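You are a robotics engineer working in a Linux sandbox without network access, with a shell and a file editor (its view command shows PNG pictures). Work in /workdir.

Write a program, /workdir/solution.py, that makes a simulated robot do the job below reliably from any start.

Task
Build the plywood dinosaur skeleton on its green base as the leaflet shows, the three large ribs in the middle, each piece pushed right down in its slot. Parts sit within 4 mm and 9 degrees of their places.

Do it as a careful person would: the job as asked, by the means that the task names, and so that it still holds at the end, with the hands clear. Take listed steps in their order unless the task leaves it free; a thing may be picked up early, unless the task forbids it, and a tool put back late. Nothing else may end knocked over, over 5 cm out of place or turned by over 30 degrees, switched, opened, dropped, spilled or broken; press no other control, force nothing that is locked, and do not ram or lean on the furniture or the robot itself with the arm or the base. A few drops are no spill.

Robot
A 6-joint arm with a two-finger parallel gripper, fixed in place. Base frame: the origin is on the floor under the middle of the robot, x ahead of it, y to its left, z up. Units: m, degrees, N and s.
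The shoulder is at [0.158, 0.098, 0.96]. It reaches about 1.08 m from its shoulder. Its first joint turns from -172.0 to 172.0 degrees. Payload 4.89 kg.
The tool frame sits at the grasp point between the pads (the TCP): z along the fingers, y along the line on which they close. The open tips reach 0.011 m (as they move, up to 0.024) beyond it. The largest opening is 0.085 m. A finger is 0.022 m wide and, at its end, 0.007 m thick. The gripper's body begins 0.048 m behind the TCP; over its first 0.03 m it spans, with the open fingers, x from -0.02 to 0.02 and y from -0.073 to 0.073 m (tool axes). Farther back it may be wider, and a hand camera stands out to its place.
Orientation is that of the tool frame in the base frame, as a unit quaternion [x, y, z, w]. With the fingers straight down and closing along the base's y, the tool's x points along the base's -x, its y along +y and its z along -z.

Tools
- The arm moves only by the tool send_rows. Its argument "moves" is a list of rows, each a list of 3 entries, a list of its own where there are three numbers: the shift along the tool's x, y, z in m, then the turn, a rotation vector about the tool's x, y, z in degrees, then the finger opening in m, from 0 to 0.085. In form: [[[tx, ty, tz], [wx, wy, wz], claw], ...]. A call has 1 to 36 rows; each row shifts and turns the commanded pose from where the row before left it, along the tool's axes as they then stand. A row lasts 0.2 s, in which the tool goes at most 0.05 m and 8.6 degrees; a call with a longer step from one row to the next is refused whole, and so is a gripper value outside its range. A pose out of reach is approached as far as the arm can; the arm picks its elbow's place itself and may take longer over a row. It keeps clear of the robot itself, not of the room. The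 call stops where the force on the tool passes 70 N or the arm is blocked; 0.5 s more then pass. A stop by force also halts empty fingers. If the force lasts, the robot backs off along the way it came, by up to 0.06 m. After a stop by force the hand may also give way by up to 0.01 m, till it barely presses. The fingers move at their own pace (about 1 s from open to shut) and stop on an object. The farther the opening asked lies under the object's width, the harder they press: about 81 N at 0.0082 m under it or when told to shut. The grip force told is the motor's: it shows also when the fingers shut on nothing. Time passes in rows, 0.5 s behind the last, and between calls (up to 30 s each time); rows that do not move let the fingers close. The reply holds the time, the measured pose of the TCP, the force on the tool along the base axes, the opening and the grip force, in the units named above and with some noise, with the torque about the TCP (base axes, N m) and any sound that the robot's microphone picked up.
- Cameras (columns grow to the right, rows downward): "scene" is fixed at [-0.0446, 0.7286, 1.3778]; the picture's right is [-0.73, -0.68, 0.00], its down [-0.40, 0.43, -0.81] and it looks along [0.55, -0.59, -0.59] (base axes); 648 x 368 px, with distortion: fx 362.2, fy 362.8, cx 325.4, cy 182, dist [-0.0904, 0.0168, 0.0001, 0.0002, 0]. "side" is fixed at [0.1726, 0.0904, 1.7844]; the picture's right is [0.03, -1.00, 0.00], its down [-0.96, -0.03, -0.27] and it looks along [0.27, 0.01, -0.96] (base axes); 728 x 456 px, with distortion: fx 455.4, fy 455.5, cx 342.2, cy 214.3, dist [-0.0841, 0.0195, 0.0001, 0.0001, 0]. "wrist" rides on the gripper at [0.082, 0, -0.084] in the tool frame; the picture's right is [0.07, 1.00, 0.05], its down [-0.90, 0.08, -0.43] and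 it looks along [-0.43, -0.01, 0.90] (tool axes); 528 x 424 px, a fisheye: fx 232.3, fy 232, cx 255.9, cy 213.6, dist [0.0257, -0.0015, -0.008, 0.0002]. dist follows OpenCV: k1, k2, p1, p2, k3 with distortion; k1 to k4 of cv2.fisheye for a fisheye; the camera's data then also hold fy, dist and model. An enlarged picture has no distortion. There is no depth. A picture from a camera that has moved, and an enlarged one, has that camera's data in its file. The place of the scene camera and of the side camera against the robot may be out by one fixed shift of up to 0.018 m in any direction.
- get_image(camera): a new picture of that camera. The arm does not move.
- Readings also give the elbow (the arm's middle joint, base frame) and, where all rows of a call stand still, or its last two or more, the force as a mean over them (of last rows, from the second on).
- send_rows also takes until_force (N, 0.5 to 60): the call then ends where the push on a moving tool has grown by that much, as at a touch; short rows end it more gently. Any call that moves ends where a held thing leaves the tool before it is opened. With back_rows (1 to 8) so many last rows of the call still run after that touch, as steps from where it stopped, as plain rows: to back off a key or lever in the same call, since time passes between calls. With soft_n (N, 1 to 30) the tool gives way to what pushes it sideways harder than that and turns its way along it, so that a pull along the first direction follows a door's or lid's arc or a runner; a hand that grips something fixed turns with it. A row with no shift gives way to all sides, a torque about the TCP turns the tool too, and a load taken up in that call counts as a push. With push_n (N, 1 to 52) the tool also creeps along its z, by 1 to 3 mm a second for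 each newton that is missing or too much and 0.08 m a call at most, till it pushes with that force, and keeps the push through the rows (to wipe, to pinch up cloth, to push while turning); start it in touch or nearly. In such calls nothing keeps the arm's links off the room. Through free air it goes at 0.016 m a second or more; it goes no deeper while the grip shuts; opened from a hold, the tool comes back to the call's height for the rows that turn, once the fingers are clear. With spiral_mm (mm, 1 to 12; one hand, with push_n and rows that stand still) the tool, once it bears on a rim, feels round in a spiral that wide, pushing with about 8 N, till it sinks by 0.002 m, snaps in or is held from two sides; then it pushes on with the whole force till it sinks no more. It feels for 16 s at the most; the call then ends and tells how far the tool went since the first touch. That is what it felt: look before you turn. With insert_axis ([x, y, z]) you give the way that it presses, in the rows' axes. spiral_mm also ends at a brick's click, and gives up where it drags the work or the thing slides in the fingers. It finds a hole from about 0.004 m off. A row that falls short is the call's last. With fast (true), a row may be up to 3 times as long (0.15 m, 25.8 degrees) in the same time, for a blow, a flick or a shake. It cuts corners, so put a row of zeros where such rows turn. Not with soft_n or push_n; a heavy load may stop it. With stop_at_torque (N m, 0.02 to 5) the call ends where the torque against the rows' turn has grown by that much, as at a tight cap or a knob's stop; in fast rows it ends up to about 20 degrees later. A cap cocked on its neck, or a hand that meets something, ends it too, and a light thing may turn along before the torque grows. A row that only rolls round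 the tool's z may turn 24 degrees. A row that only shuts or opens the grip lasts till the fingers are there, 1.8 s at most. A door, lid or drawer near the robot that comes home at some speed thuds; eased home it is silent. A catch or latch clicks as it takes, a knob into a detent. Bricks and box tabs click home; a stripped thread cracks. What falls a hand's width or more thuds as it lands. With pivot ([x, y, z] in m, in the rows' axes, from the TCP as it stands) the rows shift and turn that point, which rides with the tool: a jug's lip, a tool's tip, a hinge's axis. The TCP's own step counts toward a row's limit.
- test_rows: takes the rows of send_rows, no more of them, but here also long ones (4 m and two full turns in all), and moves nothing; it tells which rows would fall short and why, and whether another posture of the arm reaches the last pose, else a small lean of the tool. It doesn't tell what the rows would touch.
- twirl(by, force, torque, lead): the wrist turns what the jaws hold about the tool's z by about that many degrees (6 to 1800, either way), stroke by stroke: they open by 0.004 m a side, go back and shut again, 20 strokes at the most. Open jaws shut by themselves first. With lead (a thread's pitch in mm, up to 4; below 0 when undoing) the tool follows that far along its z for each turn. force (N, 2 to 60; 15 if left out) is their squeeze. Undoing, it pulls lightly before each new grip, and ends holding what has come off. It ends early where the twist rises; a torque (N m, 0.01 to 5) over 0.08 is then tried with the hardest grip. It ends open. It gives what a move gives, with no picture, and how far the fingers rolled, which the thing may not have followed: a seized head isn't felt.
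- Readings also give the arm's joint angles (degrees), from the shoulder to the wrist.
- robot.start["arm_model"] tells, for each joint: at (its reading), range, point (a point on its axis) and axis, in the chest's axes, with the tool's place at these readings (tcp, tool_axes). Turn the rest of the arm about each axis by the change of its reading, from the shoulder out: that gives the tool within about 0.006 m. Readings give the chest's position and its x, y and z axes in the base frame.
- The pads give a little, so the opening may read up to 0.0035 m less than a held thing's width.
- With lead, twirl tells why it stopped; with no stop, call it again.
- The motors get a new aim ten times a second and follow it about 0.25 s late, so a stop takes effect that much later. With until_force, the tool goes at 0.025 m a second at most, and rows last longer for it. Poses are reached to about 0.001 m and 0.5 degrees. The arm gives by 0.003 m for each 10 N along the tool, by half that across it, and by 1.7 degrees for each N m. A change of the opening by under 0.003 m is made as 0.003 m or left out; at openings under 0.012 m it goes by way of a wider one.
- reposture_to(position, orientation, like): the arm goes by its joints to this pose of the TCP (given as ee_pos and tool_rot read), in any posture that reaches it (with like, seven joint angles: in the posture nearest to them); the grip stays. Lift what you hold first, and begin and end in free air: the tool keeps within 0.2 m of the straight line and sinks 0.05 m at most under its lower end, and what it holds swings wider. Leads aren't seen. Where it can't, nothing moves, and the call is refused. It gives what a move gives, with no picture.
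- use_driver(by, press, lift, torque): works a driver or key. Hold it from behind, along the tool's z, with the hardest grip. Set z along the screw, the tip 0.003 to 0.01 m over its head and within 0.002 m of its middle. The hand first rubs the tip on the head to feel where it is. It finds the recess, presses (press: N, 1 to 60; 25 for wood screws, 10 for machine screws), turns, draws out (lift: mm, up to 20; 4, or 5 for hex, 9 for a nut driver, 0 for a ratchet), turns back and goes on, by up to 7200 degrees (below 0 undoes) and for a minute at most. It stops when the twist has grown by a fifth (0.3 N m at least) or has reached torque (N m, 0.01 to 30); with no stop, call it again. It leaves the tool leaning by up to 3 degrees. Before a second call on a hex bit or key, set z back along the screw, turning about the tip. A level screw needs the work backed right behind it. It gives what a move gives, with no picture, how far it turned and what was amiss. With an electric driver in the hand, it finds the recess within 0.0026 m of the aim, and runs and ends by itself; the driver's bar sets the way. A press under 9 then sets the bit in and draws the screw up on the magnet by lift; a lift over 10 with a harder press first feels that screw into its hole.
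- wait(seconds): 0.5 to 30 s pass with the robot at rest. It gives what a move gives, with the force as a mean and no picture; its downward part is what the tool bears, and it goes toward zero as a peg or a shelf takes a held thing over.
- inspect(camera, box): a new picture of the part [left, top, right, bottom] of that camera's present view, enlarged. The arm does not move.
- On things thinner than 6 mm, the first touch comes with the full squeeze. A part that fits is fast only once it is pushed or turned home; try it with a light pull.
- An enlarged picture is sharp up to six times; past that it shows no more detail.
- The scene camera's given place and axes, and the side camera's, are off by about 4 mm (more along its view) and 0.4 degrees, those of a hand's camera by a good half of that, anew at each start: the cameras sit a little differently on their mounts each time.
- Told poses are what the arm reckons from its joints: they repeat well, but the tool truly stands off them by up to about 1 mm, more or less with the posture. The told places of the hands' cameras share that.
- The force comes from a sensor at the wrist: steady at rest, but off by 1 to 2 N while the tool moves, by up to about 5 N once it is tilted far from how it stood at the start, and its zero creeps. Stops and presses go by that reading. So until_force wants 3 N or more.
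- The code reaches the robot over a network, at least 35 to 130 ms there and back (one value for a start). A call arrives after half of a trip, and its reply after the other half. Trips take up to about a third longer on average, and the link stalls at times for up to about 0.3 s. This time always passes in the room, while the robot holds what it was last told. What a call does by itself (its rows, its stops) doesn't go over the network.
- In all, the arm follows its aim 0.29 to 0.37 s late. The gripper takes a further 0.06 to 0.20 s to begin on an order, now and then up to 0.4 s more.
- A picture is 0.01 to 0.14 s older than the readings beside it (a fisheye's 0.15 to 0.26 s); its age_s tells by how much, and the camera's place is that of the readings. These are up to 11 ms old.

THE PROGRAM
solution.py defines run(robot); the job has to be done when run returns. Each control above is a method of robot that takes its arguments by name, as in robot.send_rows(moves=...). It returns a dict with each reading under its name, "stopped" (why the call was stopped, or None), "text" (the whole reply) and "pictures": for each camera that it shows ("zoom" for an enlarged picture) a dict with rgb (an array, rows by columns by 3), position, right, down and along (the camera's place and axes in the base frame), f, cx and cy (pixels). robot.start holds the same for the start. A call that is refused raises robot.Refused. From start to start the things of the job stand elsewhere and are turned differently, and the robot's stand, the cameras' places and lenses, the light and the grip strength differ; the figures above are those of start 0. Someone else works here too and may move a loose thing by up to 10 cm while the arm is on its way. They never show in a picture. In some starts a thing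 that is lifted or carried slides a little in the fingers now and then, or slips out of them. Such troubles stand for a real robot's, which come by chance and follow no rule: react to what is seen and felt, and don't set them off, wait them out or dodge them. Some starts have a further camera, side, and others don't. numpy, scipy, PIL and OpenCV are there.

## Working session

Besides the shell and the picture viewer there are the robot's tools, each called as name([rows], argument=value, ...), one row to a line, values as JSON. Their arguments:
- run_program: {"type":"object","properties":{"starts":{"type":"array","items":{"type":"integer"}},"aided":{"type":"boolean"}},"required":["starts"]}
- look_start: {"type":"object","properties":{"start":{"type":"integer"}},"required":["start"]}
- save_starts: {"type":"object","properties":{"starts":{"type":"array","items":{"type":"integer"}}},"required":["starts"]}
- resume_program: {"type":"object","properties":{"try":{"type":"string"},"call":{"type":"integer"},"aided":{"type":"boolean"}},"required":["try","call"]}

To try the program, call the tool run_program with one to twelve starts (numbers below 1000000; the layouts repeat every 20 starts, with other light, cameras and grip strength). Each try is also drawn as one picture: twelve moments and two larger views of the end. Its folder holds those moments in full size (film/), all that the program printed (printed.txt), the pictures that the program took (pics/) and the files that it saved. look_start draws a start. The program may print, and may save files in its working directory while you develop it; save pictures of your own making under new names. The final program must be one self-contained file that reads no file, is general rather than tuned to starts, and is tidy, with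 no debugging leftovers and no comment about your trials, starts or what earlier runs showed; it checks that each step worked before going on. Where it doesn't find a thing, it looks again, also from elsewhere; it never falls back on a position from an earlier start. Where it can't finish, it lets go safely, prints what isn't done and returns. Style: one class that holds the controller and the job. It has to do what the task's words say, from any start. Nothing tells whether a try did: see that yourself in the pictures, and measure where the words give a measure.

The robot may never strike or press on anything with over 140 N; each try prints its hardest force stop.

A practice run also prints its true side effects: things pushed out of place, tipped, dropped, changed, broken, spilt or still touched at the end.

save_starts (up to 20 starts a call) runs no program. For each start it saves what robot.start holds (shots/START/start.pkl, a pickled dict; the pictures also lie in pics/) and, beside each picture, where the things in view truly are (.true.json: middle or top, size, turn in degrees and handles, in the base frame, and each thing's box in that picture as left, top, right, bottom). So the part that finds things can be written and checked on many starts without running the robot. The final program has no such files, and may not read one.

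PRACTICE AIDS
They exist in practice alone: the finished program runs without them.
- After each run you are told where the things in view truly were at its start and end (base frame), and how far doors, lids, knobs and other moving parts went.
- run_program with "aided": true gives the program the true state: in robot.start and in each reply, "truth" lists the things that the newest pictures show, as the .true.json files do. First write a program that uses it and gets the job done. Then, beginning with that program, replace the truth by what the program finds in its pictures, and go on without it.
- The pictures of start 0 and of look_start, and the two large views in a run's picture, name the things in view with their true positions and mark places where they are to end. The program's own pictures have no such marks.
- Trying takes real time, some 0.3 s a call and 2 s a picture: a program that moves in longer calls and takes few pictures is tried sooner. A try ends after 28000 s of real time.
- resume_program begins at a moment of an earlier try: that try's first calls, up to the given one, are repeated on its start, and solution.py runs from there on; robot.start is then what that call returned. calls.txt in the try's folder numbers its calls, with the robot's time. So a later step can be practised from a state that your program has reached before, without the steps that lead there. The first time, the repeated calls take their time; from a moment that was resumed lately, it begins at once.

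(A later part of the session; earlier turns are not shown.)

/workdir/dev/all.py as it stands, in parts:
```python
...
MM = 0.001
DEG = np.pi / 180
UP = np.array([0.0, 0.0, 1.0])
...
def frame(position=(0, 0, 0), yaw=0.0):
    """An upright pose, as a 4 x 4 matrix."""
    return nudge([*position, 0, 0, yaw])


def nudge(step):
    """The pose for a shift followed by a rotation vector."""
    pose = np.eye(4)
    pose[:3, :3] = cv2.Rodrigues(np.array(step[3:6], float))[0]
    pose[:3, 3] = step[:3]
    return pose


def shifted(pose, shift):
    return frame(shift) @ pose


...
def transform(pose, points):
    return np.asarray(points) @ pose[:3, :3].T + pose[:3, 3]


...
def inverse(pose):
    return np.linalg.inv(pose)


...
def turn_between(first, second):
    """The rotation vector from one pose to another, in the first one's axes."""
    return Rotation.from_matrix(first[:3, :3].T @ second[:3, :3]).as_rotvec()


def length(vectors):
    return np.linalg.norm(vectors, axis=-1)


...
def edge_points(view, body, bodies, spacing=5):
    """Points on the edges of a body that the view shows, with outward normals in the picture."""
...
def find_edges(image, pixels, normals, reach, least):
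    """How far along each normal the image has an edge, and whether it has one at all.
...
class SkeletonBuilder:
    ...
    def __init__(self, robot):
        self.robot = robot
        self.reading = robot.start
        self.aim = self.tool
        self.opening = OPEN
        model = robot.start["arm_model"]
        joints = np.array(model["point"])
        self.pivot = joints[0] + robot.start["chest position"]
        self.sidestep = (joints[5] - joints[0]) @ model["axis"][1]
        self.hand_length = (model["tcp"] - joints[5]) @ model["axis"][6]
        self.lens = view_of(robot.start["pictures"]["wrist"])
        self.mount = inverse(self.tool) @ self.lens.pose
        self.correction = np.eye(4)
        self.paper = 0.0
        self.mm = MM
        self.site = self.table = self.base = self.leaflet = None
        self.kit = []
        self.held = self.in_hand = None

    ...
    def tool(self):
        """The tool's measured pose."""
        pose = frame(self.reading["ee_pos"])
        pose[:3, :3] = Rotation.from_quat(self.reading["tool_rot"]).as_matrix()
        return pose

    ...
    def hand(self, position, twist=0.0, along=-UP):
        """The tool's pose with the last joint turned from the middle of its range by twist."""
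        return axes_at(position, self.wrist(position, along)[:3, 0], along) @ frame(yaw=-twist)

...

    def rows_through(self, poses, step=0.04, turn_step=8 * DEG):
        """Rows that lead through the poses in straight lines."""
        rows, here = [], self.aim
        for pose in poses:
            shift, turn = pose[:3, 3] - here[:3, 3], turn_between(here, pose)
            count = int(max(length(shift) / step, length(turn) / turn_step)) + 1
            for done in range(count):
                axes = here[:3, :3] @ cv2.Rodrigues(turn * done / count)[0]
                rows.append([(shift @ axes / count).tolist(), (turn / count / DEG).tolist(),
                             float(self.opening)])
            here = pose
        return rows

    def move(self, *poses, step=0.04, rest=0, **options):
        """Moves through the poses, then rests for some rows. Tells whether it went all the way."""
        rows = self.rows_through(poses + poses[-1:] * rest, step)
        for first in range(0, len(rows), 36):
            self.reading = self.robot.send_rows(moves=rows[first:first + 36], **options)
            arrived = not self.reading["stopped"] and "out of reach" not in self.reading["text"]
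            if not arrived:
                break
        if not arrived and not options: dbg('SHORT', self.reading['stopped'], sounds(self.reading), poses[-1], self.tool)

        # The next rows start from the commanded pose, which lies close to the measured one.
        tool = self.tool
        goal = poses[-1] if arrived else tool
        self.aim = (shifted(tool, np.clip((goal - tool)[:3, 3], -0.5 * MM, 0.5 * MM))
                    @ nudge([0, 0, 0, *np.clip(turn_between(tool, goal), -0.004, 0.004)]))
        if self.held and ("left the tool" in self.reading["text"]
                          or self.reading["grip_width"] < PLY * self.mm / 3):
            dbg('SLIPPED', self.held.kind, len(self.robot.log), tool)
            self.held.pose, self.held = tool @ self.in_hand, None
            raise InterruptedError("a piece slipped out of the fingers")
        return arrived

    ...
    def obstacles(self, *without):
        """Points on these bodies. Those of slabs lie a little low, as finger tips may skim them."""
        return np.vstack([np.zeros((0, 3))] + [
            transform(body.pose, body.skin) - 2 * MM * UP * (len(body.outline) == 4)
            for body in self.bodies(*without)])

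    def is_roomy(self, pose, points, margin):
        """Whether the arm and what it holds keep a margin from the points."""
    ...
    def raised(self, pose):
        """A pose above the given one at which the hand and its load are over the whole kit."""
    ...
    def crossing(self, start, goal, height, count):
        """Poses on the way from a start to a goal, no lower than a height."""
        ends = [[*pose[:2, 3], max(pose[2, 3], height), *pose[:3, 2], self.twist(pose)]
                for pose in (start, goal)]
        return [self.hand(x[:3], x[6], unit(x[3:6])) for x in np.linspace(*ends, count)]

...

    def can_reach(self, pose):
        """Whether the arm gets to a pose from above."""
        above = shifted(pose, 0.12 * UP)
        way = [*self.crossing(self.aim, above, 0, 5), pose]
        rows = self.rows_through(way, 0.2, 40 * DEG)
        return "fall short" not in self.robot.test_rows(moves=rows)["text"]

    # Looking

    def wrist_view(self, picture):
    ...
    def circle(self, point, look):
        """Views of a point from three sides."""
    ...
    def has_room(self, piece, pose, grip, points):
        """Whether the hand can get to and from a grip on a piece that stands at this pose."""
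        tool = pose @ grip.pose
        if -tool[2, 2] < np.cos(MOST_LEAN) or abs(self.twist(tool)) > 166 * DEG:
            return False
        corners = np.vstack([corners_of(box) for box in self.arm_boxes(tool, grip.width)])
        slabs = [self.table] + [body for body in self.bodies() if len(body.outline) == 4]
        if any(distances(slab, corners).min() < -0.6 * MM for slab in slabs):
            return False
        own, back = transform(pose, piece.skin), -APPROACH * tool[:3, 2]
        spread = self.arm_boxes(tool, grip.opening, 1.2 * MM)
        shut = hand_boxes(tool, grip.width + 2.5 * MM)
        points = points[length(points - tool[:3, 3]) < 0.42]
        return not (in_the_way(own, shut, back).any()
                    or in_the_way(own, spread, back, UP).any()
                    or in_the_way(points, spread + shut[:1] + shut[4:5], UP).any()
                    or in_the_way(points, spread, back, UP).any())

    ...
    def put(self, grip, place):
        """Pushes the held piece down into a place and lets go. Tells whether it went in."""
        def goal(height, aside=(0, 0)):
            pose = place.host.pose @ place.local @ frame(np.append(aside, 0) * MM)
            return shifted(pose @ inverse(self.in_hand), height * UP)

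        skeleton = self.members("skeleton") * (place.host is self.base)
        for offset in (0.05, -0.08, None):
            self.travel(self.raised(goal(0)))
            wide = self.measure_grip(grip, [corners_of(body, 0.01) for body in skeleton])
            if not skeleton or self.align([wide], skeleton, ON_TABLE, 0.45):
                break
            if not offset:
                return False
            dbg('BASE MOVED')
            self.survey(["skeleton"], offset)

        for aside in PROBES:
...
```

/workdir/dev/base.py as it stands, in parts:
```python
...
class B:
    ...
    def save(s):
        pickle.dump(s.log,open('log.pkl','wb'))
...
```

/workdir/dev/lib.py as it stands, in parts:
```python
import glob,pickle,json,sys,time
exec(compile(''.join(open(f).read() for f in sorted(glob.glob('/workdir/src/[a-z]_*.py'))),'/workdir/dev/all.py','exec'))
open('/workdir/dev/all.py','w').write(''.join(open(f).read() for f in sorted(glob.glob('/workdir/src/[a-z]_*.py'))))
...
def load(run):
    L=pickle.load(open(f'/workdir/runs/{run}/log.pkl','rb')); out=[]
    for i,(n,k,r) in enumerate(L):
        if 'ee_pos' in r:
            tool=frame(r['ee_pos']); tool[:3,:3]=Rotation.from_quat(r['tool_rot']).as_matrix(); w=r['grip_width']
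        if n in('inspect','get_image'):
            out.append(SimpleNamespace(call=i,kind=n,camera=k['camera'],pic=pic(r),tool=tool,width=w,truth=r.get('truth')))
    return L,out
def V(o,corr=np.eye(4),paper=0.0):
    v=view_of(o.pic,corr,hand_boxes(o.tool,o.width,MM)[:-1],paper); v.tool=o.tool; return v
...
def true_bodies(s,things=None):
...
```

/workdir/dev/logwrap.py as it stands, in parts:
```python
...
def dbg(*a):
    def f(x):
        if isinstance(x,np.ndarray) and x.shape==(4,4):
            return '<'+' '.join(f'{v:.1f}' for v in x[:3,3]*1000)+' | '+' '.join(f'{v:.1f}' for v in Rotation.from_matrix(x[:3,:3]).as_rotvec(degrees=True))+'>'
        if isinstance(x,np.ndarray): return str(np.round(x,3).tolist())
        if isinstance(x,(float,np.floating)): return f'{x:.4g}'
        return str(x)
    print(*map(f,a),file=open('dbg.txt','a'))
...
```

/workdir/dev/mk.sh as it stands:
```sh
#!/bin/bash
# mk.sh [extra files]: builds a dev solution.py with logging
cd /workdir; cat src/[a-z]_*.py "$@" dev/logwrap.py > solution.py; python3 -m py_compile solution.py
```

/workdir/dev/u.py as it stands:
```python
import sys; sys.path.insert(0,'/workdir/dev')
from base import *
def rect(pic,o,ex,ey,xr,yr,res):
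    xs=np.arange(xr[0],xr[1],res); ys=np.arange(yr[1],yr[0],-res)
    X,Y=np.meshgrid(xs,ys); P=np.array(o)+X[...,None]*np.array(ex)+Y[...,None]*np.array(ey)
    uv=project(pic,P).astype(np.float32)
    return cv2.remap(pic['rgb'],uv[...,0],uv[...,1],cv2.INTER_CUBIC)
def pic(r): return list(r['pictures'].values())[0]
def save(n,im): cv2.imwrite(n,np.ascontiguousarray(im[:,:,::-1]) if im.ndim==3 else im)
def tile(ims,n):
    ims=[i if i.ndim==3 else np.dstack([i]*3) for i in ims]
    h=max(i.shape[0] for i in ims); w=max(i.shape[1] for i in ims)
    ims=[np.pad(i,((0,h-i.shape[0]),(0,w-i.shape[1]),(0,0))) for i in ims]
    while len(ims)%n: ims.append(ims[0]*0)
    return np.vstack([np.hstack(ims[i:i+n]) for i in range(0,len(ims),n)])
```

```bash
cd /workdir; cat runs/015_start5/printed.txt; head -75 runs/015_start5/dbg.txt; echo ...; tail -50 runs/015_start5/dbg.txt
```

```text
base <487.4 469.8 736.4 | 0.0 0.0 124.2> k 1.077 corr <0.0 2.6 -1.3 | 0.2 -0.0 0.2> zerr 2.49
leaflet 0.408 [0.668, 0.643, 0.867] <599.7 575.2 736.4 | 0.0 0.0 44.7> paper -0.05797
   upright rib holder [0.846, 0.317]
rib holder 0.8461 <732.8 234.6 -0.1 | 0.0 0.0 -44.7>
   upright leg holder [0.892, 0.459]
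leg holder 0.892 <218.4 748.2 -0.1 | 0.0 0.0 -45.4>
   upright backbone holder [0.728, 0.537, 0.544, 0.721, 0.128, 0.133, 0.128, 0.123]
backbone holder 0.7281 <386.2 339.8 0.0 | 0.0 -0.0 132.7>
   upright skull [0.75, 0.519, 0.55, 0.482, 0.444, 0.43, 0.393, 0.436]
table 0.75 <356.0 860.8 -0.0 | -0.0 0.0 175.7>
STEP small leg frame 69.2 37
   fit leg holder 5 0.9333 <-0.1 0.1 0.1 | -0.0 0.0 -0.1>
   fit small leg frame 1 0.9048 <-0.0 -0.1 -0.0 | -0.1 0.1 0.0>
      truth [0.377, -1.055, -0.523] 0 0.1483
  shut 0.0065 0.00646 [-0.2, -0.3, 0.7] <-0.6 0.0 -0.4 | -0.1 0.1 0.1> lean 0.1483 twist 67.57 -67.5
   slid <-0.1 0.1 0.5 | -0.0 0.4 0.0>
      truth [0.007, 0.155, 0.683] 0 0.6509
   fit base 1 0.9675 <0.2 -0.1 0.0 | -0.0 0.0 -0.1>
   slid <0.0 -0.1 -0.4 | -0.0 -0.0 -0.0>
      truth [-0.096, -0.209, 0.378] 0 0.2012
   fit base 1 0.9823 <-0.1 -0.1 -0.0 | -0.0 -0.0 0.0>
   miss [0.999, -0.118, 0.0]
   miss [-0.401, -0.218, 0.0]
  in (0, 0) <-0.8 -0.6 0.3 | -0.1 0.1 0.0> [-0.2, -0.5, 0.7]
   fit small leg frame 1 0.9737 <-0.5 -0.0 -0.6 | 0.1 0.1 -0.0>
      truth [0.053, 0.17, 0.161] 0 0.1204
STEP large leg frame 119.9 54
   fit leg holder 4 0.9386 <0.3 0.2 0.1 | 0.0 0.0 0.0>
   fit large leg frame 1 0.902 <0.0 -0.1 0.1 | -0.1 0.0 -0.0>
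      truth [0.21, -0.073, -0.616] 0 0.1454
  shut 0.0065 0.00646 [0.0, -0.4, 0.8] <-0.0 0.4 -0.1 | 0.1 -0.2 0.1> lean 0.1454 twist 69.26 -69.2
   slid <-0.0 0.1 0.1 | 0.0 -0.0 -0.0>
      truth [-0.054, 0.265, -0.166] 0 0.1902
   fit base 2 0.9646 <-0.1 -0.5 0.0 | 0.0 0.0 -0.0>
   slid <0.0 -0.0 -0.1 | 0.0 0.0 -0.0>
      truth [0.579, 0.403, -0.282] 0 0.1126
   fit base 2 0.9808 <-0.1 0.1 0.0 | 0.0 0.0 -0.0>
   miss [0.57, 0.749, 0.0]
   miss [-0.23, -0.751, 0.0]
   miss [-0.53, 0.449, 0.0]
  in (0, 0) <0.1 -0.1 -0.3 | 0.1 -0.0 0.1> [-0.1, 0.0, 0.8]
   fit large leg frame 1 0.9756 <0.1 -0.2 -0.1 | -0.2 0.0 0.0>
      truth [-0.208, 0.244, -0.347] 0 0.1853
STEP backbone 155 72
   fit backbone holder 4 0.7877 <0.4 -0.2 0.0 | -0.0 0.0 -0.1>
   fit backbone 1 0.8824 <0.1 -0.1 0.0 | -0.1 0.0 -0.0>
      truth [-0.604, 0.222, -0.298] 0 0.1087
  shut 0.0065 0.00646 [-0.6, -0.6, 1.8] <-0.3 -0.2 -0.6 | -0.1 -0.1 -0.0> lean 0.1087 twist -77.1 77.1
   slid <-0.5 -0.1 -0.1 | 0.0 0.0 -0.1>
      truth [-0.161, -0.224, -0.029] 0 0.1205
   fit base 3 0.9667 <-0.0 0.2 0.0 | -0.0 -0.0 0.1>
   slid <-0.0 -0.2 0.3 | 0.0 0.0 -0.0>
      truth [-0.263, -0.129, 0.231] 0 0.1138
   fit base 3 0.9797 <-0.1 -0.1 0.0 | -0.0 -0.0 0.0>
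   miss [-0.099, 0.215, -0.0]
  in (0, 0) <0.0 0.2 -0.1 | -0.0 0.0 -0.1> [0.0, -0.2, 0.5]
   fit backbone 1 0.8493 <0.3 -0.6 0.4 | 0.0 -0.1 0.0>
      truth [-0.488, 0.212, -0.898] 0 0.08298
STEP large rib 187.6 88
   fit rib holder 9 0.7588 <0.0 0.1 0.1 | 0.0 0.0 0.1>
   fit large rib 1 0.75 <-0.1 -0.1 0.1 | -0.1 0.1 0.1>
      truth [-0.468, -0.439, -0.097] 0 0.09745
  shut 0.0152 0.01507 [0.1, -0.1, 0.7] <0.3 -0.2 0.2 | -0.1 0.3 0.0> lean 0.09745 twist 32.23 -32.3
   slid <0.1 0.1 -0.0 | 0.2 0.0 0.2>
      truth [0.064, -0.154, -0.61] 0 0.159
   fit base 4 0.9505 <0.3 -0.6 0.0 | 0.0 -0.0 -0.0>
   slid <0.0 -0.1 -0.2 | 0.1 -0.1 0.1>
      truth [-0.019, -0.624, -0.611] 0 0.2302
   fit base 4 0.9648 <0.1 -0.0 0.0 | 0.0 -0.0 -0.0>
   miss [-0.972, -0.693, 0.0]
   miss [0.128, -0.293, 0.0]
  in (0, 0) <0.2 0.7 -0.3 | 0.2 -0.1 0.2> [0.4, -0.2, 1.2]
   fit large rib 1 0.9554 <-0.3 -0.2 0.4 | 0.2 -0.1 -0.2>
      truth [-0.143, -0.624, -0.982] 0 0.2121
STEP large rib 218.5 105
...
      truth [-0.132, 0.602, 0.724] 0 0.2235
STEP skull 480.1 237
SHORT None ['out of reach, approached as far as the arm can: row 9 (row 9: joint 3 at its end (1 is at the shoulder); short by 0.018 m and 2.0 degrees)'] <356.0 860.8 948.5 | 122.4 -132.0 -0.0> <359.2 843.0 948.6 | -125.3 128.9 0.4>
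   fit skull 1 0.9658 <-0.7 -0.5 0.0 | 0.0 -0.0 0.5>
   fit skull 1 0.9658 <0.1 0.1 0.1 | 0.1 -0.1 0.0>
      truth [0.662, 0.262, -0.83] 0 0.1525
  shut 0.0201 0.01992 [-0.2, -0.2, 0.6] <-0.2 -1.0 -0.2 | 0.2 0.1 0.1> lean 0.1525 twist -65.14 65.3
SHORT None ['out of reach, approached as far as the arm can: row 2 (row 2: joint 3 at its end (1 is at the shoulder); short by 0.02 m and 0.0 degrees)'] <408.5 586.7 964.8 | -84.3 -158.9 -0.1> <376.4 857.3 865.2 | 6.1 179.9 0.2>
   slid <0.1 0.3 0.9 | -0.0 -0.0 0.0>
      truth [0.808, 0.046, 0.109] 0 0.1511
   fit base 13 0.8333 <1.7 -1.1 -0.0 | -0.0 0.0 0.0>
   slid <0.4 0.1 -0.4 | -0.1 -0.0 0.1>
      truth [0.149, 0.32, 0.232] 0 0.2364
   fit base 13 0.9022 <-1.4 0.6 -0.0 | 0.0 0.0 -0.0>
   miss [0.6, 0.156, -0.0]
   miss [-0.2, -0.244, -0.0]
  in (0, 0) <0.1 0.3 1.5 | -0.2 -0.1 -0.1> [-0.1, 0.5, 2.2]
   fit skull 1 0.973 <0.6 0.2 -0.5 | 0.1 -0.0 0.3>
      truth [0.224, 0.317, -0.224] 0 0.09096
STEP horn piece 511.3 254
   fit leg holder 2 0.9587 <0.3 -0.0 -0.0 | 0.0 0.0 -0.0>
   fit horn piece 1 0.9308 <-0.0 -0.2 0.0 | -0.2 0.1 0.2>
      truth [0.173, -0.23, -0.747] 0 0.2887
  shut 0.0517 0.05168 [-0.1, 0.1, 0.8] <-0.2 0.4 -0.4 | -0.3 0.2 0.1> lean 0.2887 twist -21.09 21.1
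   slid <-0.2 0.1 -0.3 | 0.3 0.1 -0.1>
      truth [-0.167, -0.417, -0.907] 0 0.2528
   fit base 14 0.954 <0.1 0.1 0.0 | -0.0 0.0 -0.0>
   slid <0.3 0.0 0.5 | -0.0 -0.1 0.1>
      truth [-0.619, 0.009, -0.564] 0 0.2077
   fit base 14 0.9441 <-0.1 -0.0 -0.0 | -0.0 -0.0 0.0>
   miss [0.733, -0.128, 0.0]
   miss [-0.167, -0.028, 0.0]
  in (0, 0) <0.1 -0.4 1.0 | -0.2 -0.2 0.3> [-0.1, 0.6, 0.9]
   fit horn piece 1 0.9761 <0.3 0.3 -0.1 | -0.2 -0.1 0.1>
      truth [-0.283, 0.07, -0.878] 0 0.2146
   fit base 15 0.9262 <-0.5 0.2 0.0 | -0.0 0.0 -0.1>
   fit large rib 1 0.866 <0.2 -0.1 0.0 | 0.0 -0.1 -0.1>
   fit large rib 1 0.8878 <0.1 -0.1 0.0 | -0.1 -0.1 -0.0>
   fit large rib 1 0.8932 <-0.1 -0.0 0.0 | 0.1 0.1 0.3>
   fit small rib 1 0.8594 <-0.3 0.0 0.5 | 0.1 0.3 -0.1>
   fit small rib 1 0.8889 <0.1 -0.0 0.3 | 0.1 0.1 -0.0>
   fit tail bone 1 0.85 <0.1 0.2 -0.0 | 0.3 0.2 0.3>
   fit tail bone 1 0.7692 <-0.3 0.2 -0.1 | 0.0 0.3 -0.0>
   fit tail bone 1 0.8056 <-0.3 0.1 0.0 | 0.3 0.1 -0.1>
   fit small leg frame 1 0.8481 <-0.5 -0.1 0.1 | -0.1 0.5 -0.1>
   fit large leg frame 1 0.9278 <-0.2 0.3 -0.2 | 0.1 0.2 0.0>
   fit neck frill 1 0.902 <-0.0 -0.2 -0.2 | -0.1 0.3 0.0>
   fit horn piece 1 0.8837 <0.2 0.3 -0.4 | -0.3 -0.2 0.1>
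   fit backbone 1 0.8526 <-0.1 -0.1 -0.0 | -0.1 0.1 0.0>
   fit skull 1 0.9194 <0.6 0.0 -0.3 | 0.0 -0.1 0.1>
```

View /workdir/runs/015_start5/film.png

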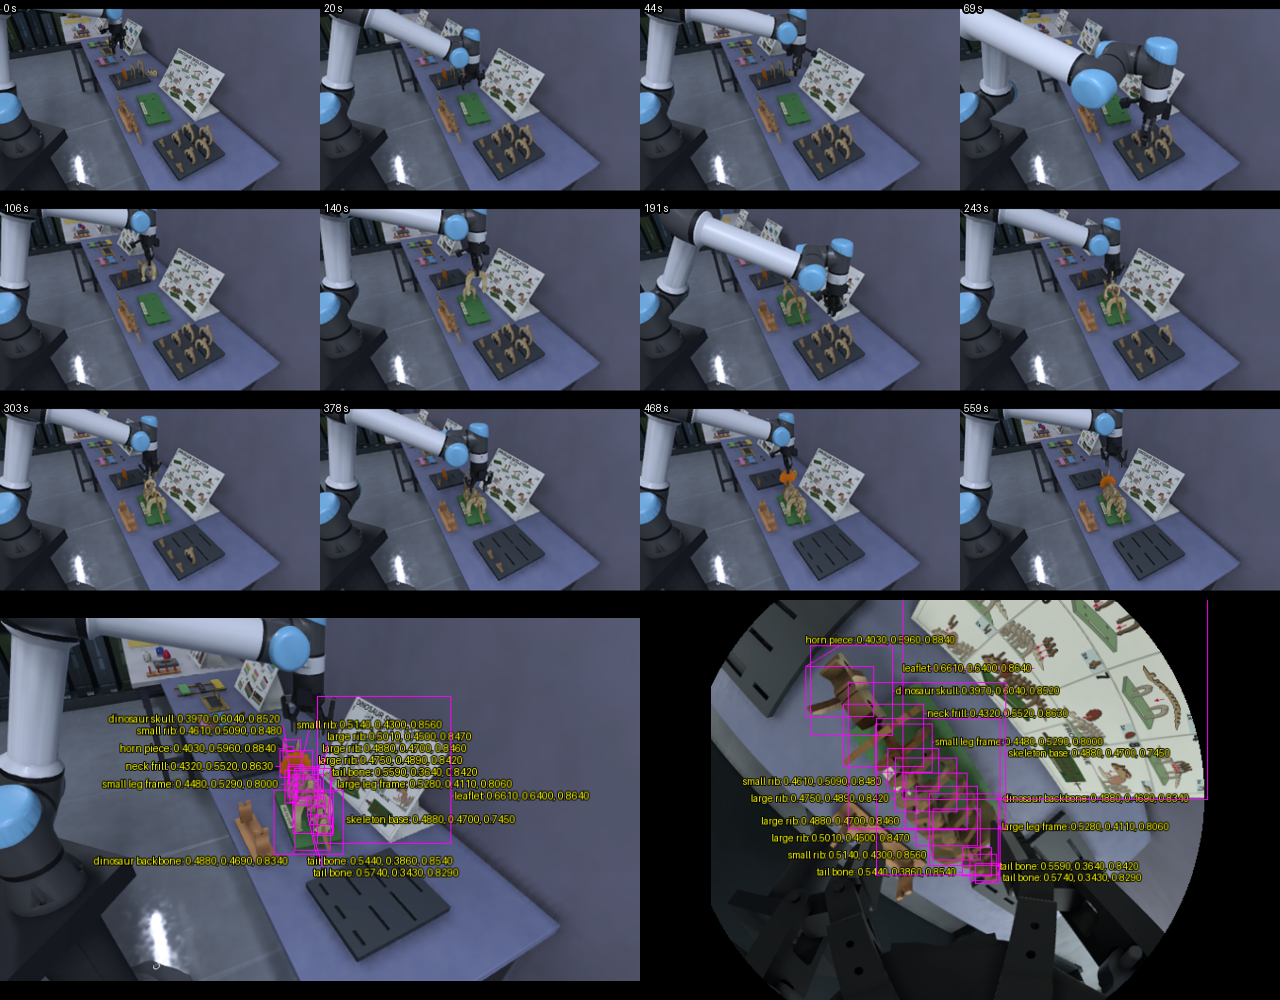

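```bash
cd /workdir && cat > dev/ed.py <<'E'
def sub(f,a,b,n=1):
    f='/workdir/src/'+f+'.py' if '/' not in f else f
    s=open(f).read(); assert a in s,(f,a); open(f,'w').write(s.replace(a,b) if n==0 else s.replace(a,b,n))
def redef(f,name,new):
    """replace def name (any indent) by new text"""
    import re
    f='/workdir/src/'+f+'.py'
    L=open(f).read().split('\n')
    i=next(i for i,l in enumerate(L) if re.match(rf'\s*def {name}\(',l)); ind=len(L[i])-len(L[i].lstrip())
    j=i+1
    while j<len(L) and (not L[j].strip() or len(L[j])-len(L[j].lstrip())>ind): j+=1
    while not L[j-1].strip(): j-=1
    L[i:j]=new.strip('\n').split('\n') if new else []
    open(f,'w').write('\n'.join(L))
E
cd dev && python3 - <<'E'
from ed import *
sub('m_control','''        self.hand_length = (model["tcp"] - joints[5]) @ model["axis"][6]
''','''        links = length(np.cross(np.diff(joints, axis=0), model["axis"][1]))
        self.arm_length = links[2] + links[3] - 3 * MM
        self.wrist_length = abs((joints[6] - joints[5]) @ model["axis"][5])
        self.hand_length = (model["tcp"] - joints[5]) @ model["axis"][6]
''')
redef('m_control','rows_through','''
    def within_reach(self, pose):
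        """The pose, drawn in toward the robot if the arm is too short for it."""
        wrist = self.wrist(pose[:3, 3], pose[:3, 2])
        outward = np.cross(wrist[:3, 1], UP)
        end = transform(wrist, [self.wrist_length, 0, 0]) - self.pivot
        excess = end @ outward - np.sqrt(self.arm_length ** 2 - end[2] ** 2)
        return shifted(pose, -max(excess, 0) * outward)

    def rows_through(self, poses, step=0.04, turn_step=8 * DEG):
        """Rows that lead through the poses in straight lines, as far as the arm reaches."""
        way = [self.aim]
        for here, pose in zip([self.aim, *poses], poses):
            shift, turn = (pose - here)[:3, 3], turn_between(here, pose)
            count = int(max(length(shift) / step, length(turn) / turn_step)) + 1
            way += [self.within_reach(shifted(here, shift * part) @ nudge([0, 0, 0, *turn * part]))
                    for part in np.arange(1, count + 1) / count]
        return [[(inverse(a) @ b)[:3, 3].round(8).tolist(),
                 (turn_between(a, b) / DEG).round(6).tolist(), float(self.opening)]
                for a, b in zip(way, way[1:])]
''')
sub('m_control','''        goal = poses[-1] if arrived else tool
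''','''        goal = self.within_reach(poses[-1]) if arrived else tool
''')
redef('m_control','travel','''
    def travel(self, goal, detour=True):
        """Goes up, across above all that stands on the table, and down to a pose.

        Where the arm cannot follow that way, it goes over the middle of the site instead.
        """
        height, points = goal[2, 3], self.obstacles()
        while not all(self.is_roomy(pose, points, 0.012)
                      for pose in self.crossing(self.aim, goal, height, 16)):
            height += 0.01
        if self.move(*self.crossing(self.aim, goal, height, 5), goal, rest=2):
            return True
        return (detour and self.site is not None
                and self.travel(self.raised(self.hand(self.site[:3, 3])), False)
                and self.travel(goal, False))
''')
redef('m_control','can_reach','''
    def can_reach(self, pose):
        """Whether the arm gets to a pose from above."""
        if length((self.within_reach(pose) - pose)[:3, 3]) > 0:
            return False
        way = [*self.crossing(self.aim, shifted(pose, 0.12 * UP), 0, 5), pose]
        rows = self.rows_through(way, 0.2, 40 * DEG)
        return pose[2, 2] < -0.99 or "fall short" not in self.robot.test_rows(moves=rows)["text"]
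''')
sub('p_job','''            tool = pose @ grip.pose
            return (self.has_room(piece, pose, grip, points)
                    and (tool[2, 2] < -0.99 or self.can_reach(tool)))
''','''            return self.has_room(piece, pose, grip, points) and self.can_reach(pose @ grip.pose)
''')
sub('p_job','''            self.travel(self.raised(goal(0)))
            wide''','''            if not self.travel(self.raised(goal(0))):
                return False
            wide''')
E
cd .. && dev/mk.sh && cat > dev/rep.py <<'E'
#!/usr/bin/env python3
"""rep.py NNN : short report on runs (uses truth of the last pictures if aided)"""
import sys,glob,re,os
for d in sorted(glob.glob(f'/workdir/runs/{sys.argv[1]}_start*'),key=lambda d:int(d.split('start')[1])):
    if len(sys.argv)>2 and d.split('start')[1] not in sys.argv[2:]: continue
    L=open(d+'/dbg.txt').read().split('\n') if os.path.exists(d+'/dbg.txt') else []
    print('==',os.path.basename(d),'steps',sum(l.startswith('STEP') for l in L),open(d+'/printed.txt').read().strip()[-700:])
    step=''; n=0
    for l in L:
        if l.startswith('STEP'): n+=1; step=f'{n}:'; continue
        t=l.strip(); f=[float(x) for x in re.findall(r'-?\d+\.?\d*(?:e-?\d+)?',t)]
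        show=False
        if t.startswith('fit'): show=f[1]<0.68 or max(map(abs,f[2:5]))>2.5
        elif t.startswith('truth'): show=max(map(abs,f[:3]))>2
        elif t.startswith('slid'): show=max(map(abs,f[:3]))>2
        elif t.startswith('in '): show=f[4]<-2
        elif t.startswith('shut'): show=abs(f[0]-f[1])>0.001 or f[11]>3
        elif t.startswith('miss'): show=False
        elif t.startswith('upright'): show=max(f)<0.7
        elif t.startswith(('base','leaflet','rib holder','leg holder','backbone holder','table')): show=False
        else: show=bool(t)
        if show: print('  ',step,t[:230])
E
chmod +x dev/rep.py; dev/rep.py 015
```

```text
== 015_start5 steps 14 
   13: SHORT None ['out of reach, approached as far as the arm can: row 9 (row 9: joint 3 at its end (1 is at the shoulder); short by 0.018 m and 2.0 degrees)'] <356.0 860.8 948.5 | 122.4 -132.0 -0.0> <359.2 843.0 948.6 | -125.3 128.9 0.
   13: SHORT None ['out of reach, approached as far as the arm can: row 2 (row 2: joint 3 at its end (1 is at the shoulder); short by 0.02 m and 0.0 degrees)'] <408.5 586.7 964.8 | -84.3 -158.9 -0.1> <376.4 857.3 865.2 | 6.1 179.9 0.2>
```

run_program(starts=[0,12,13], aided=true)

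```text
start 0: the program ran to its end; ended at 1062 s after 504 calls; force stops 0; side effects: none; picture: runs/016_start0/film.png
truly, at the start (base frame, m): small leg frame middle [0.291, 0.475, 0.796], turned 118.0 degrees; large leg frame middle [0.341, 0.502, 0.801], turned 118.0 degrees; large rib middle [0.677, -0.018, 0.79], turned 130.0 degrees; large rib middle [0.736, -0.089, 0.79], turned 130.0 degrees; large rib middle [0.751, -0.017, 0.79], turned 130.0 degrees; small rib middle [0.633, -0.055, 0.78], turned 130.0 degrees; small rib middle [0.692, -0.125, 0.78], turned 130.0 degrees; tail bone middle [0.578, -0.078, 0.764], turned 130.0 degrees; tail bone middle [0.618, -0.127, 0.764], turned 130.0 degrees; tail bone middle [0.659, -0.175, 0.764], turned 130.0 degrees; neck frill middle [0.24, 0.448, 0.782], turned 118.0 degrees; horn piece middle [0.218, 0.368, 0.771], turned 118.0 degrees; dinosaur skull middle [0.437, 0.553, 0.76], turned -90.0 degrees; dinosaur backbone middle [0.359, 0.172, 0.786], turned -53.0 degrees; rib holder middle [0.684, -0.072, 0.745], turned -50.0 degrees
truly, at the end (base frame, m): small leg frame middle [0.454, 0.293, 0.795], turned 42.0 degrees; large leg frame middle [0.539, 0.199, 0.8], turned 42.0 degrees; large rib middle [0.482, 0.262, 0.832], turned 42.0 degrees; large rib middle [0.497, 0.246, 0.835], turned 42.0 degrees; large rib middle [0.511, 0.231, 0.836], turned 42.0 degrees; small rib middle [0.468, 0.277, 0.837], turned 42.0 degrees; small rib middle [0.525, 0.215, 0.844], turned 42.0 degrees; tail bone middle [0.557, 0.18, 0.842], turned 42.0 degrees; tail bone middle [0.572, 0.163, 0.831], turned 42.0 degrees; tail bone middle [0.588, 0.146, 0.82], turned 42.0 degrees; neck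 frill middle [0.437, 0.311, 0.85], turned 43.0 degrees; horn piece middle [0.406, 0.346, 0.869], turned 42.0 degrees; dinosaur skull middle [0.4, 0.352, 0.84], turned -48.0 degrees; dinosaur backbone middle [0.497, 0.245, 0.825], turned -48.0 degrees; skeleton base middle [0.496, 0.246, 0.745], turned -48.0 degrees; leaflet middle [0.695, 0.39, 0.865], turned -60.0 degrees
The large rib slipped out of the fingers.

start 12: the program ran to its end; ended at 522 s after 273 calls; force stops 0; side effects: none; picture: runs/016_start12/film.png
truly, at the start (base frame, m): small leg frame middle [0.183, 0.526, 0.807], turned 143.0 degrees; large leg frame middle [0.217, 0.572, 0.812], turned 143.0 degrees; large rib middle [0.673, 0.181, 0.801], turned 115.0 degrees; large rib middle [0.711, 0.098, 0.801], turned 115.0 degrees; large rib middle [0.744, 0.163, 0.801], turned 115.0 degrees; small rib middle [0.621, 0.157, 0.792], turned 115.0 degrees; small rib middle [0.66, 0.074, 0.792], turned 115.0 degrees; tail bone middle [0.562, 0.149, 0.776], turned 115.0 degrees; tail bone middle [0.589, 0.092, 0.776], turned 115.0 degrees; tail bone middle [0.615, 0.035, 0.776], turned 115.0 degrees; neck frill middle [0.149, 0.481, 0.793], turned 143.0 degrees; horn piece middle [0.162, 0.4, 0.782], turned 143.0 degrees; dinosaur skull middle [0.24, 0.656, 0.772], turned 139.0 degrees; dinosaur backbone middle [0.299, 0.211, 0.798], turned -44.0 degrees; rib holder middle [0.666, 0.128, 0.757], turned -65.0 degrees
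truly, at the end (base frame, m): small leg frame middle [0.359, 0.386, 0.806], turned 33.0 degrees; large leg frame middle [0.428, 0.281, 0.811], turned 33.0 degrees; large rib middle [0.381, 0.351, 0.843], turned 34.0 degrees; large rib middle [0.393, 0.334, 0.846], turned 33.0 degrees; large rib middle [0.405, 0.316, 0.847], turned 34.0 degrees; small rib middle [0.37, 0.368, 0.848], turned -147.0 degrees; small rib middle [0.416, 0.299, 0.855], turned 34.0 degrees; tail bone middle [0.442, 0.26, 0.853], turned 34.0 degrees; tail bone middle [0.455, 0.241, 0.843], turned 34.0 degrees; tail bone middle [0.468, 0.222, 0.831], turned 34.0 degrees; neck frill middle [0.345, 0.406, 0.861], turned 34.0 degrees; horn piece middle [0.319, 0.445, 0.88], turned -146.0 degrees; dinosaur skull middle [0.315, 0.452, 0.851], turned -56.0 degrees; dinosaur backbone middle [0.394, 0.333, 0.836], turned -56.0 degrees; skeleton base middle [0.393, 0.333, 0.757], turned -57.0 degrees; leaflet middle [0.544, 0.519, 0.88], turned -41.0 degrees

start 13: the program ran to its end; ended at 511 s after 256 calls; force stops 0; side effects: none; picture: runs/016_start13/film.png
truly, at the start (base frame, m): small leg frame middle [0.167, 0.705, 0.797], turned 129.0 degrees; large leg frame middle [0.216, 0.744, 0.803], turned 129.0 degrees; large rib middle [0.621, 0.269, 0.791], turned 149.0 degrees; large rib middle [0.707, 0.217, 0.791], turned 149.0 degrees; large rib middle [0.697, 0.297, 0.791], turned 149.0 degrees; small rib middle [0.589, 0.215, 0.78], turned 149.0 degrees; small rib middle [0.675, 0.163, 0.78], turned 149.0 degrees; tail bone middle [0.54, 0.171, 0.763], turned 149.0 degrees; tail bone middle [0.599, 0.135, 0.763], turned 149.0 degrees; tail bone middle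 [0.659, 0.099, 0.763], turned 149.0 degrees; neck frill middle [0.118, 0.666, 0.782], turned 129.0 degrees; horn piece middle [0.11, 0.576, 0.77], turned 129.0 degrees; dinosaur skull middle [0.256, 0.548, 0.758], turned 51.0 degrees; dinosaur backbone middle [0.351, 0.339, 0.787], turned -49.0 degrees; leg holder middle [0.143, 0.685, 0.742], turned -51.0 degrees; backbone holder middle [0.35, 0.34, 0.777], turned -49.0 degrees
truly, at the end (base frame, m): small leg frame middle [0.383, 0.52, 0.796], turned 39.0 degrees; large leg frame middle [0.471, 0.413, 0.802], turned 39.0 degrees; large rib middle [0.412, 0.484, 0.837], turned -141.0 degrees; large rib middle [0.427, 0.466, 0.84], turned 39.0 degrees; large rib middle [0.442, 0.449, 0.841], turned 39.0 degrees; small rib middle [0.398, 0.502, 0.842], turned -140.0 degrees; small rib middle [0.456, 0.431, 0.85], turned 40.0 degrees; tail bone middle [0.49, 0.391, 0.848], turned 39.0 degrees; tail bone middle [0.506, 0.371, 0.836], turned 39.0 degrees; tail bone middle [0.522, 0.351, 0.824], turned 39.0 degrees; neck frill middle [0.366, 0.541, 0.857], turned 39.0 degrees; horn piece middle [0.11, 0.576, 0.77], turned 129.0 degrees; dinosaur skull middle [0.3, 0.571, 0.743], turned 43.0 degrees; dinosaur backbone middle [0.428, 0.466, 0.829], turned -51.0 degrees; leg holder middle [0.143, 0.685, 0.742], turned -51.0 degrees; skeleton base middle [0.427, 0.466, 0.742], turned -51.0 degrees
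The skull slipped out of the fingers.
Stopped: the skull cannot be gripped where it lies. Not put in: skull, horn piece.
```

```bash
cd /workdir; dev/rep.py 016 | cut -c1-200 | head -150
```

```text
== 016_start0 steps 14 The large rib slipped out of the fingers.
   1: fit small leg frame 1 0.4948 <-0.0 -0.1 -0.1 | -0.2 0.0 0.0>
   1: MOVED leg holder
   1: fit small leg frame 1 0.5052 <0.0 -0.0 -0.0 | -0.2 -0.0 0.0>
   1: MOVED leg holder
   1: fit small leg frame 1 0.4948 <-0.0 -0.1 -0.0 | -0.1 0.0 0.0>
   1: cloud 1080 [0.29, 0.477, 0.802]
   1: poses small leg frame 1.941 [0.952]
   1: FOUND small leg frame 0.9524 <290.5 474.7 743.4 | -0.1 0.0 -62.0>
   2: fit leg holder 4 0.0655 <0.4 0.8 0.0 | 0.0 0.0 -0.4>
   2: MOVED leg holder
   4: fit large rib 1 0.5727 <-0.1 -0.1 0.1 | -0.1 0.0 0.0>
   4: MOVED rib holder
   4: fit large rib 1 0.5556 <-0.0 -0.0 0.1 | -0.0 0.1 0.0>
   4: MOVED rib holder
   4: fit large rib 1 0.5818 <-0.0 -0.1 0.1 | -0.1 0.1 0.0>
   4: cloud 618 [0.676, -0.019, 0.797]
   4: poses large rib 2.148 [0.937, 0.937]
   4: FOUND large rib 0.9374 <676.9 -17.8 743.6 | 0.1 0.0 -50.3>
   5: fit rib holder 8 0.2222 <-2.5 -0.9 0.1 | 0.0 0.0 0.7>
   5: MOVED rib holder
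   5: fit large rib 1 0.6167 <-0.0 -0.1 0.1 | -0.1 0.0 -0.1>
   5: MOVED rib holder
   5: fit large rib 1 0.6471 <-0.0 -0.0 0.1 | -0.0 0.0 -0.0>
   5: cloud 607 [0.716, -0.101, 0.797]
   5: poses large rib 2.089 [0.927, 0.927]
   5: FOUND large rib 0.9267 <715.8 -101.1 743.7 | -0.0 0.1 -49.3>
   5: SHORT stopped in row 4: the held thing left the tool; the commanded pose is now the measured one [] <496.2 245.6 997.2 | -73.0 -164.5 0.0> <709.9 -111.1 985.7 | 62.8 -168.6 -0.0>
   5: SLIPPED large rib 302 <709.9 -111.1 985.7 | 62.8 -168.6 -0.0>
   5: cloud 633 [0.709, -0.112, 0.797]
   5: poses large rib 2.033 [0.938, 0.938]
   5: FOUND large rib 0.9378 <710.4 -111.8 743.7 | 0.1 0.0 -50.1>
   6: fit rib holder 7 0.3361 <2.9 -2.1 0.0 | 0.0 -0.0 -1.2>
   6: MOVED rib holder
   6: fit large rib 1 0.675 <-0.0 -0.0 0.1 | -0.0 0.1 0.0>
== 016_start12 steps 14 
   2: slid <-0.1 0.1 6.6 | -0.1 -0.0 0.0>
   4: slid <0.0 0.0 4.4 | -0.2 -0.1 0.0>
== 016_start13 steps 13 The skull slipped out of the fingers.
Stopped: the skull cannot be gripped where it lies. Not put in: skull, horn piece.
   1: fit small leg frame 1 0.6602 <-0.0 -0.1 -0.0 | -0.2 0.0 0.0>
   2: slid <0.1 -0.1 3.0 | -0.1 0.0 0.0>
   2: slid <-0.0 0.2 5.8 | -0.0 0.1 0.0>
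   13: SHORT stopped in row 5: the held thing left the tool; the commanded pose is now the measured one [] <339.8 572.4 957.1 | -76.8 -162.6 0.0> <269.5 562.0 956.4 | -73.9 164.0 0.0>
   13: SLIPPED skull 244 <269.5 562.0 956.4 | -73.9 164.0 0.0>
   13: cloud 2276 [0.301, 0.577, 0.756]
   13: poses skull 3.231 [0.902, 0.902]
   13: FOUND skull 0.9023 <283.5 589.5 743.0 | -39.8 101.7 -102.3>
   13: plan 832 []
```

```bash
cd /workdir/dev && cat > moved.py <<'E'
from lib import *
L,out=load(sys.argv[1]); last={}
for i,(n,k,r) in enumerate(L):
    for t in r.get('truth') or []:
        if t['name'] in('leg holder','rib holder','skeleton base','backbone holder','leaflet','dinosaur skull'):
            p=last.get(t['name'])
            if p and (length(np.subtract(p[1]['centre'],t['centre']))>0.003): print(t['name'],p[0],p[1]['centre'],p[1]['yaw'],'->',i,t['centre'],t['yaw'])
            last[t['name']]=(i,t)
E
python3 moved.py 016_start0; grep -n -E "STEP|^rib holder|^leg holder|leaflet" ../runs/016_start0/dbg.txt | head -50
```

```text
leg holder 97 [0.266, 0.461, 0.745] -62.0 -> 98 [0.277, 0.462, 0.745] -62.0
rib holder 226 [0.684, -0.072, 0.745] -50.0 -> 227 [0.665, -0.085, 0.745] -50.0
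rib holder 299 [0.665, -0.085, 0.745] -50.0 -> 300 [0.657, -0.093, 0.745] -50.0
rib holder 316 [0.657, -0.093, 0.745] -50.0 -> 317 [0.65, -0.101, 0.745] -51.0
dinosaur skull 470 [0.437, 0.553, 0.76] -90.0 -> 471 [0.437, 0.554, 0.791] -90.0
dinosaur skull 471 [0.437, 0.554, 0.791] -90.0 -> 472 [0.4, 0.35, 0.93] -48.0
dinosaur skull 473 [0.4, 0.35, 0.93] -48.0 -> 474 [0.401, 0.351, 0.871] -48.0
dinosaur skull 475 [0.401, 0.351, 0.871] -48.0 -> 476 [0.401, 0.351, 0.863] -48.0
dinosaur skull 476 [0.401, 0.351, 0.863] -48.0 -> 477 [0.401, 0.351, 0.84] -48.0
2:leaflet 0.412 [0.701, 0.391, 0.87] <617.1 342.4 737.8 | 0.0 0.0 30.4> paper 0.05988
4:rib holder 0.8476 <684.2 -71.3 -0.0 | -0.0 0.0 -50.2>
6:leg holder 0.8982 <265.2 461.5 -0.1 | -0.0 0.0 -61.9>
11:STEP small leg frame 68.8 37
15:leaflet 0.412 [0.703, 0.388, 0.87] <619.1 338.9 737.8 | 0.0 0.0 30.4> paper 0.06247
17:leg holder 0.8958 <265.1 461.6 -0.1 | -0.0 0.0 -61.9>
21:leaflet 0.412 [0.699, 0.395, 0.87] <614.8 347.2 737.8 | 0.0 0.0 29.4> paper 0.05975
23:leg holder 0.859 <265.3 461.4 -0.0 | -0.0 -0.0 -61.8>
41:STEP large leg frame 250.5 109
44:leaflet 0.404 [0.699, 0.39, 0.867] <617.1 342.4 737.8 | 0.0 0.0 30.4> paper 0.06189
46:leg holder 0.9092 <276.3 462.4 -0.1 | -0.0 0.0 -62.1>
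61:STEP backbone 332 147
78:STEP large rib 366.3 166
82:leaflet 0.404 [0.699, 0.39, 0.867] <617.1 342.4 737.8 | 0.0 0.0 30.4> paper 0.0629
84:rib holder 0.8363 <684.0 -71.4 -0.0 | 0.0 -0.0 -50.3>
88:leaflet 0.408 [0.699, 0.393, 0.868] <616.1 344.1 737.8 | 0.0 0.0 30.4> paper 0.06226
90:rib holder 0.8493 <684.1 -71.4 -0.0 | -0.0 -0.0 -50.2>
109:STEP large rib 524.5 239
112:leaflet 0.404 [0.699, 0.39, 0.867] <617.1 342.4 737.8 | 0.0 0.0 30.4> paper 0.06263
114:rib holder 0.8586 <664.3 -84.6 -0.0 | -0.0 0.0 -49.6>
118:leaflet 0.404 [0.698, 0.391, 0.867] <617.5 341.1 737.8 | 0.0 0.0 31.4> paper 0.06013
120:rib holder 0.8605 <664.2 -84.6 -0.0 | -0.0 0.0 -49.6>
145:STEP large rib 724 328
148:leaflet 0.404 [0.699, 0.39, 0.867] <617.1 342.4 737.8 | 0.0 0.0 30.4> paper 0.06237
150:rib holder 0.8452 <650.3 -100.5 -0.0 | -0.0 0.0 -50.9>
165:STEP small rib 798.8 366
182:STEP small rib 832.1 385
198:STEP tail bone 863 402
213:STEP tail bone 892.9 418
228:STEP tail bone 922.4 434
243:STEP neck frill 952 450
258:STEP skull 985.5 466
273:STEP horn piece 1017 482
```

```bash
cd /workdir/dev && cat >> lib.py <<'E'
def dbg(*a): print(*[np.round(x,3) if isinstance(x,(np.ndarray,float)) else x for x in a])
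def calib(run):
    import re
    l=open(f'/workdir/runs/{run}/dbg.txt').read().split('\n')
    n=[float(x) for x in re.findall(r'-?\d+\.?\d*',next(x for x in l if x.startswith('base')))]
    return SimpleNamespace(base=frame(np.array(n[:3])*MM,n[5]*DEG),k=n[6],corr=nudge([*np.array(n[7:10])*MM,*np.array(n[10:13])*DEG]),paper=float(next(x for x in l if x.startswith('leaflet')).split()[-1]))
E
cat > t13.py <<'E'
from lib import *
run='016_start0'; L,out=load(run); c=calib(run)
print([(i,L[i][0],np.round(np.sum([m[0] for m in L[i][1]['moves']],0)*1000,1)) for i in (98,227,300,317)])
ims=[]
for call in (38,167):
    o=next(o for o in out if o.call>=call); v=V(o,c.corr,c.paper)
    B=true_bodies(0,o.truth)
    im=np.clip(v.rgb,0,255).astype(np.uint8).copy()
    for b in B:
        e=edge_points(v,b,B); span=max(0.8*MM*e.scale,1.2)
        off,f=find_edges(v.tints[b.tint],e.pixels,e.normals,span*2,0.06)
        for p,k in zip(e.pixels[e.clear],f[e.clear]): cv2.circle(im,tuple(int(x) for x in p),1,(0,255,0) if k else (255,0,0),-1)
    w=np.clip((v.tints['wood']+0.2)*400,0,255).astype(np.uint8)
    ims+=[cv2.resize(x,(520,440)) for x in (im,np.dstack([w]*3))]
save('a.png',tile(ims,2))
E
python3 t13.py
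```

```text
[(98, 'send_rows', array([  5.6, -10.5, -32. ])), (227, 'send_rows', array([ 24.6,   4.2, -32. ])), (300, 'send_rows', array([ 11.4,  -4. , -32. ])), (317, 'send_rows', array([ 11.2,  -4.1, -32. ]))]
```

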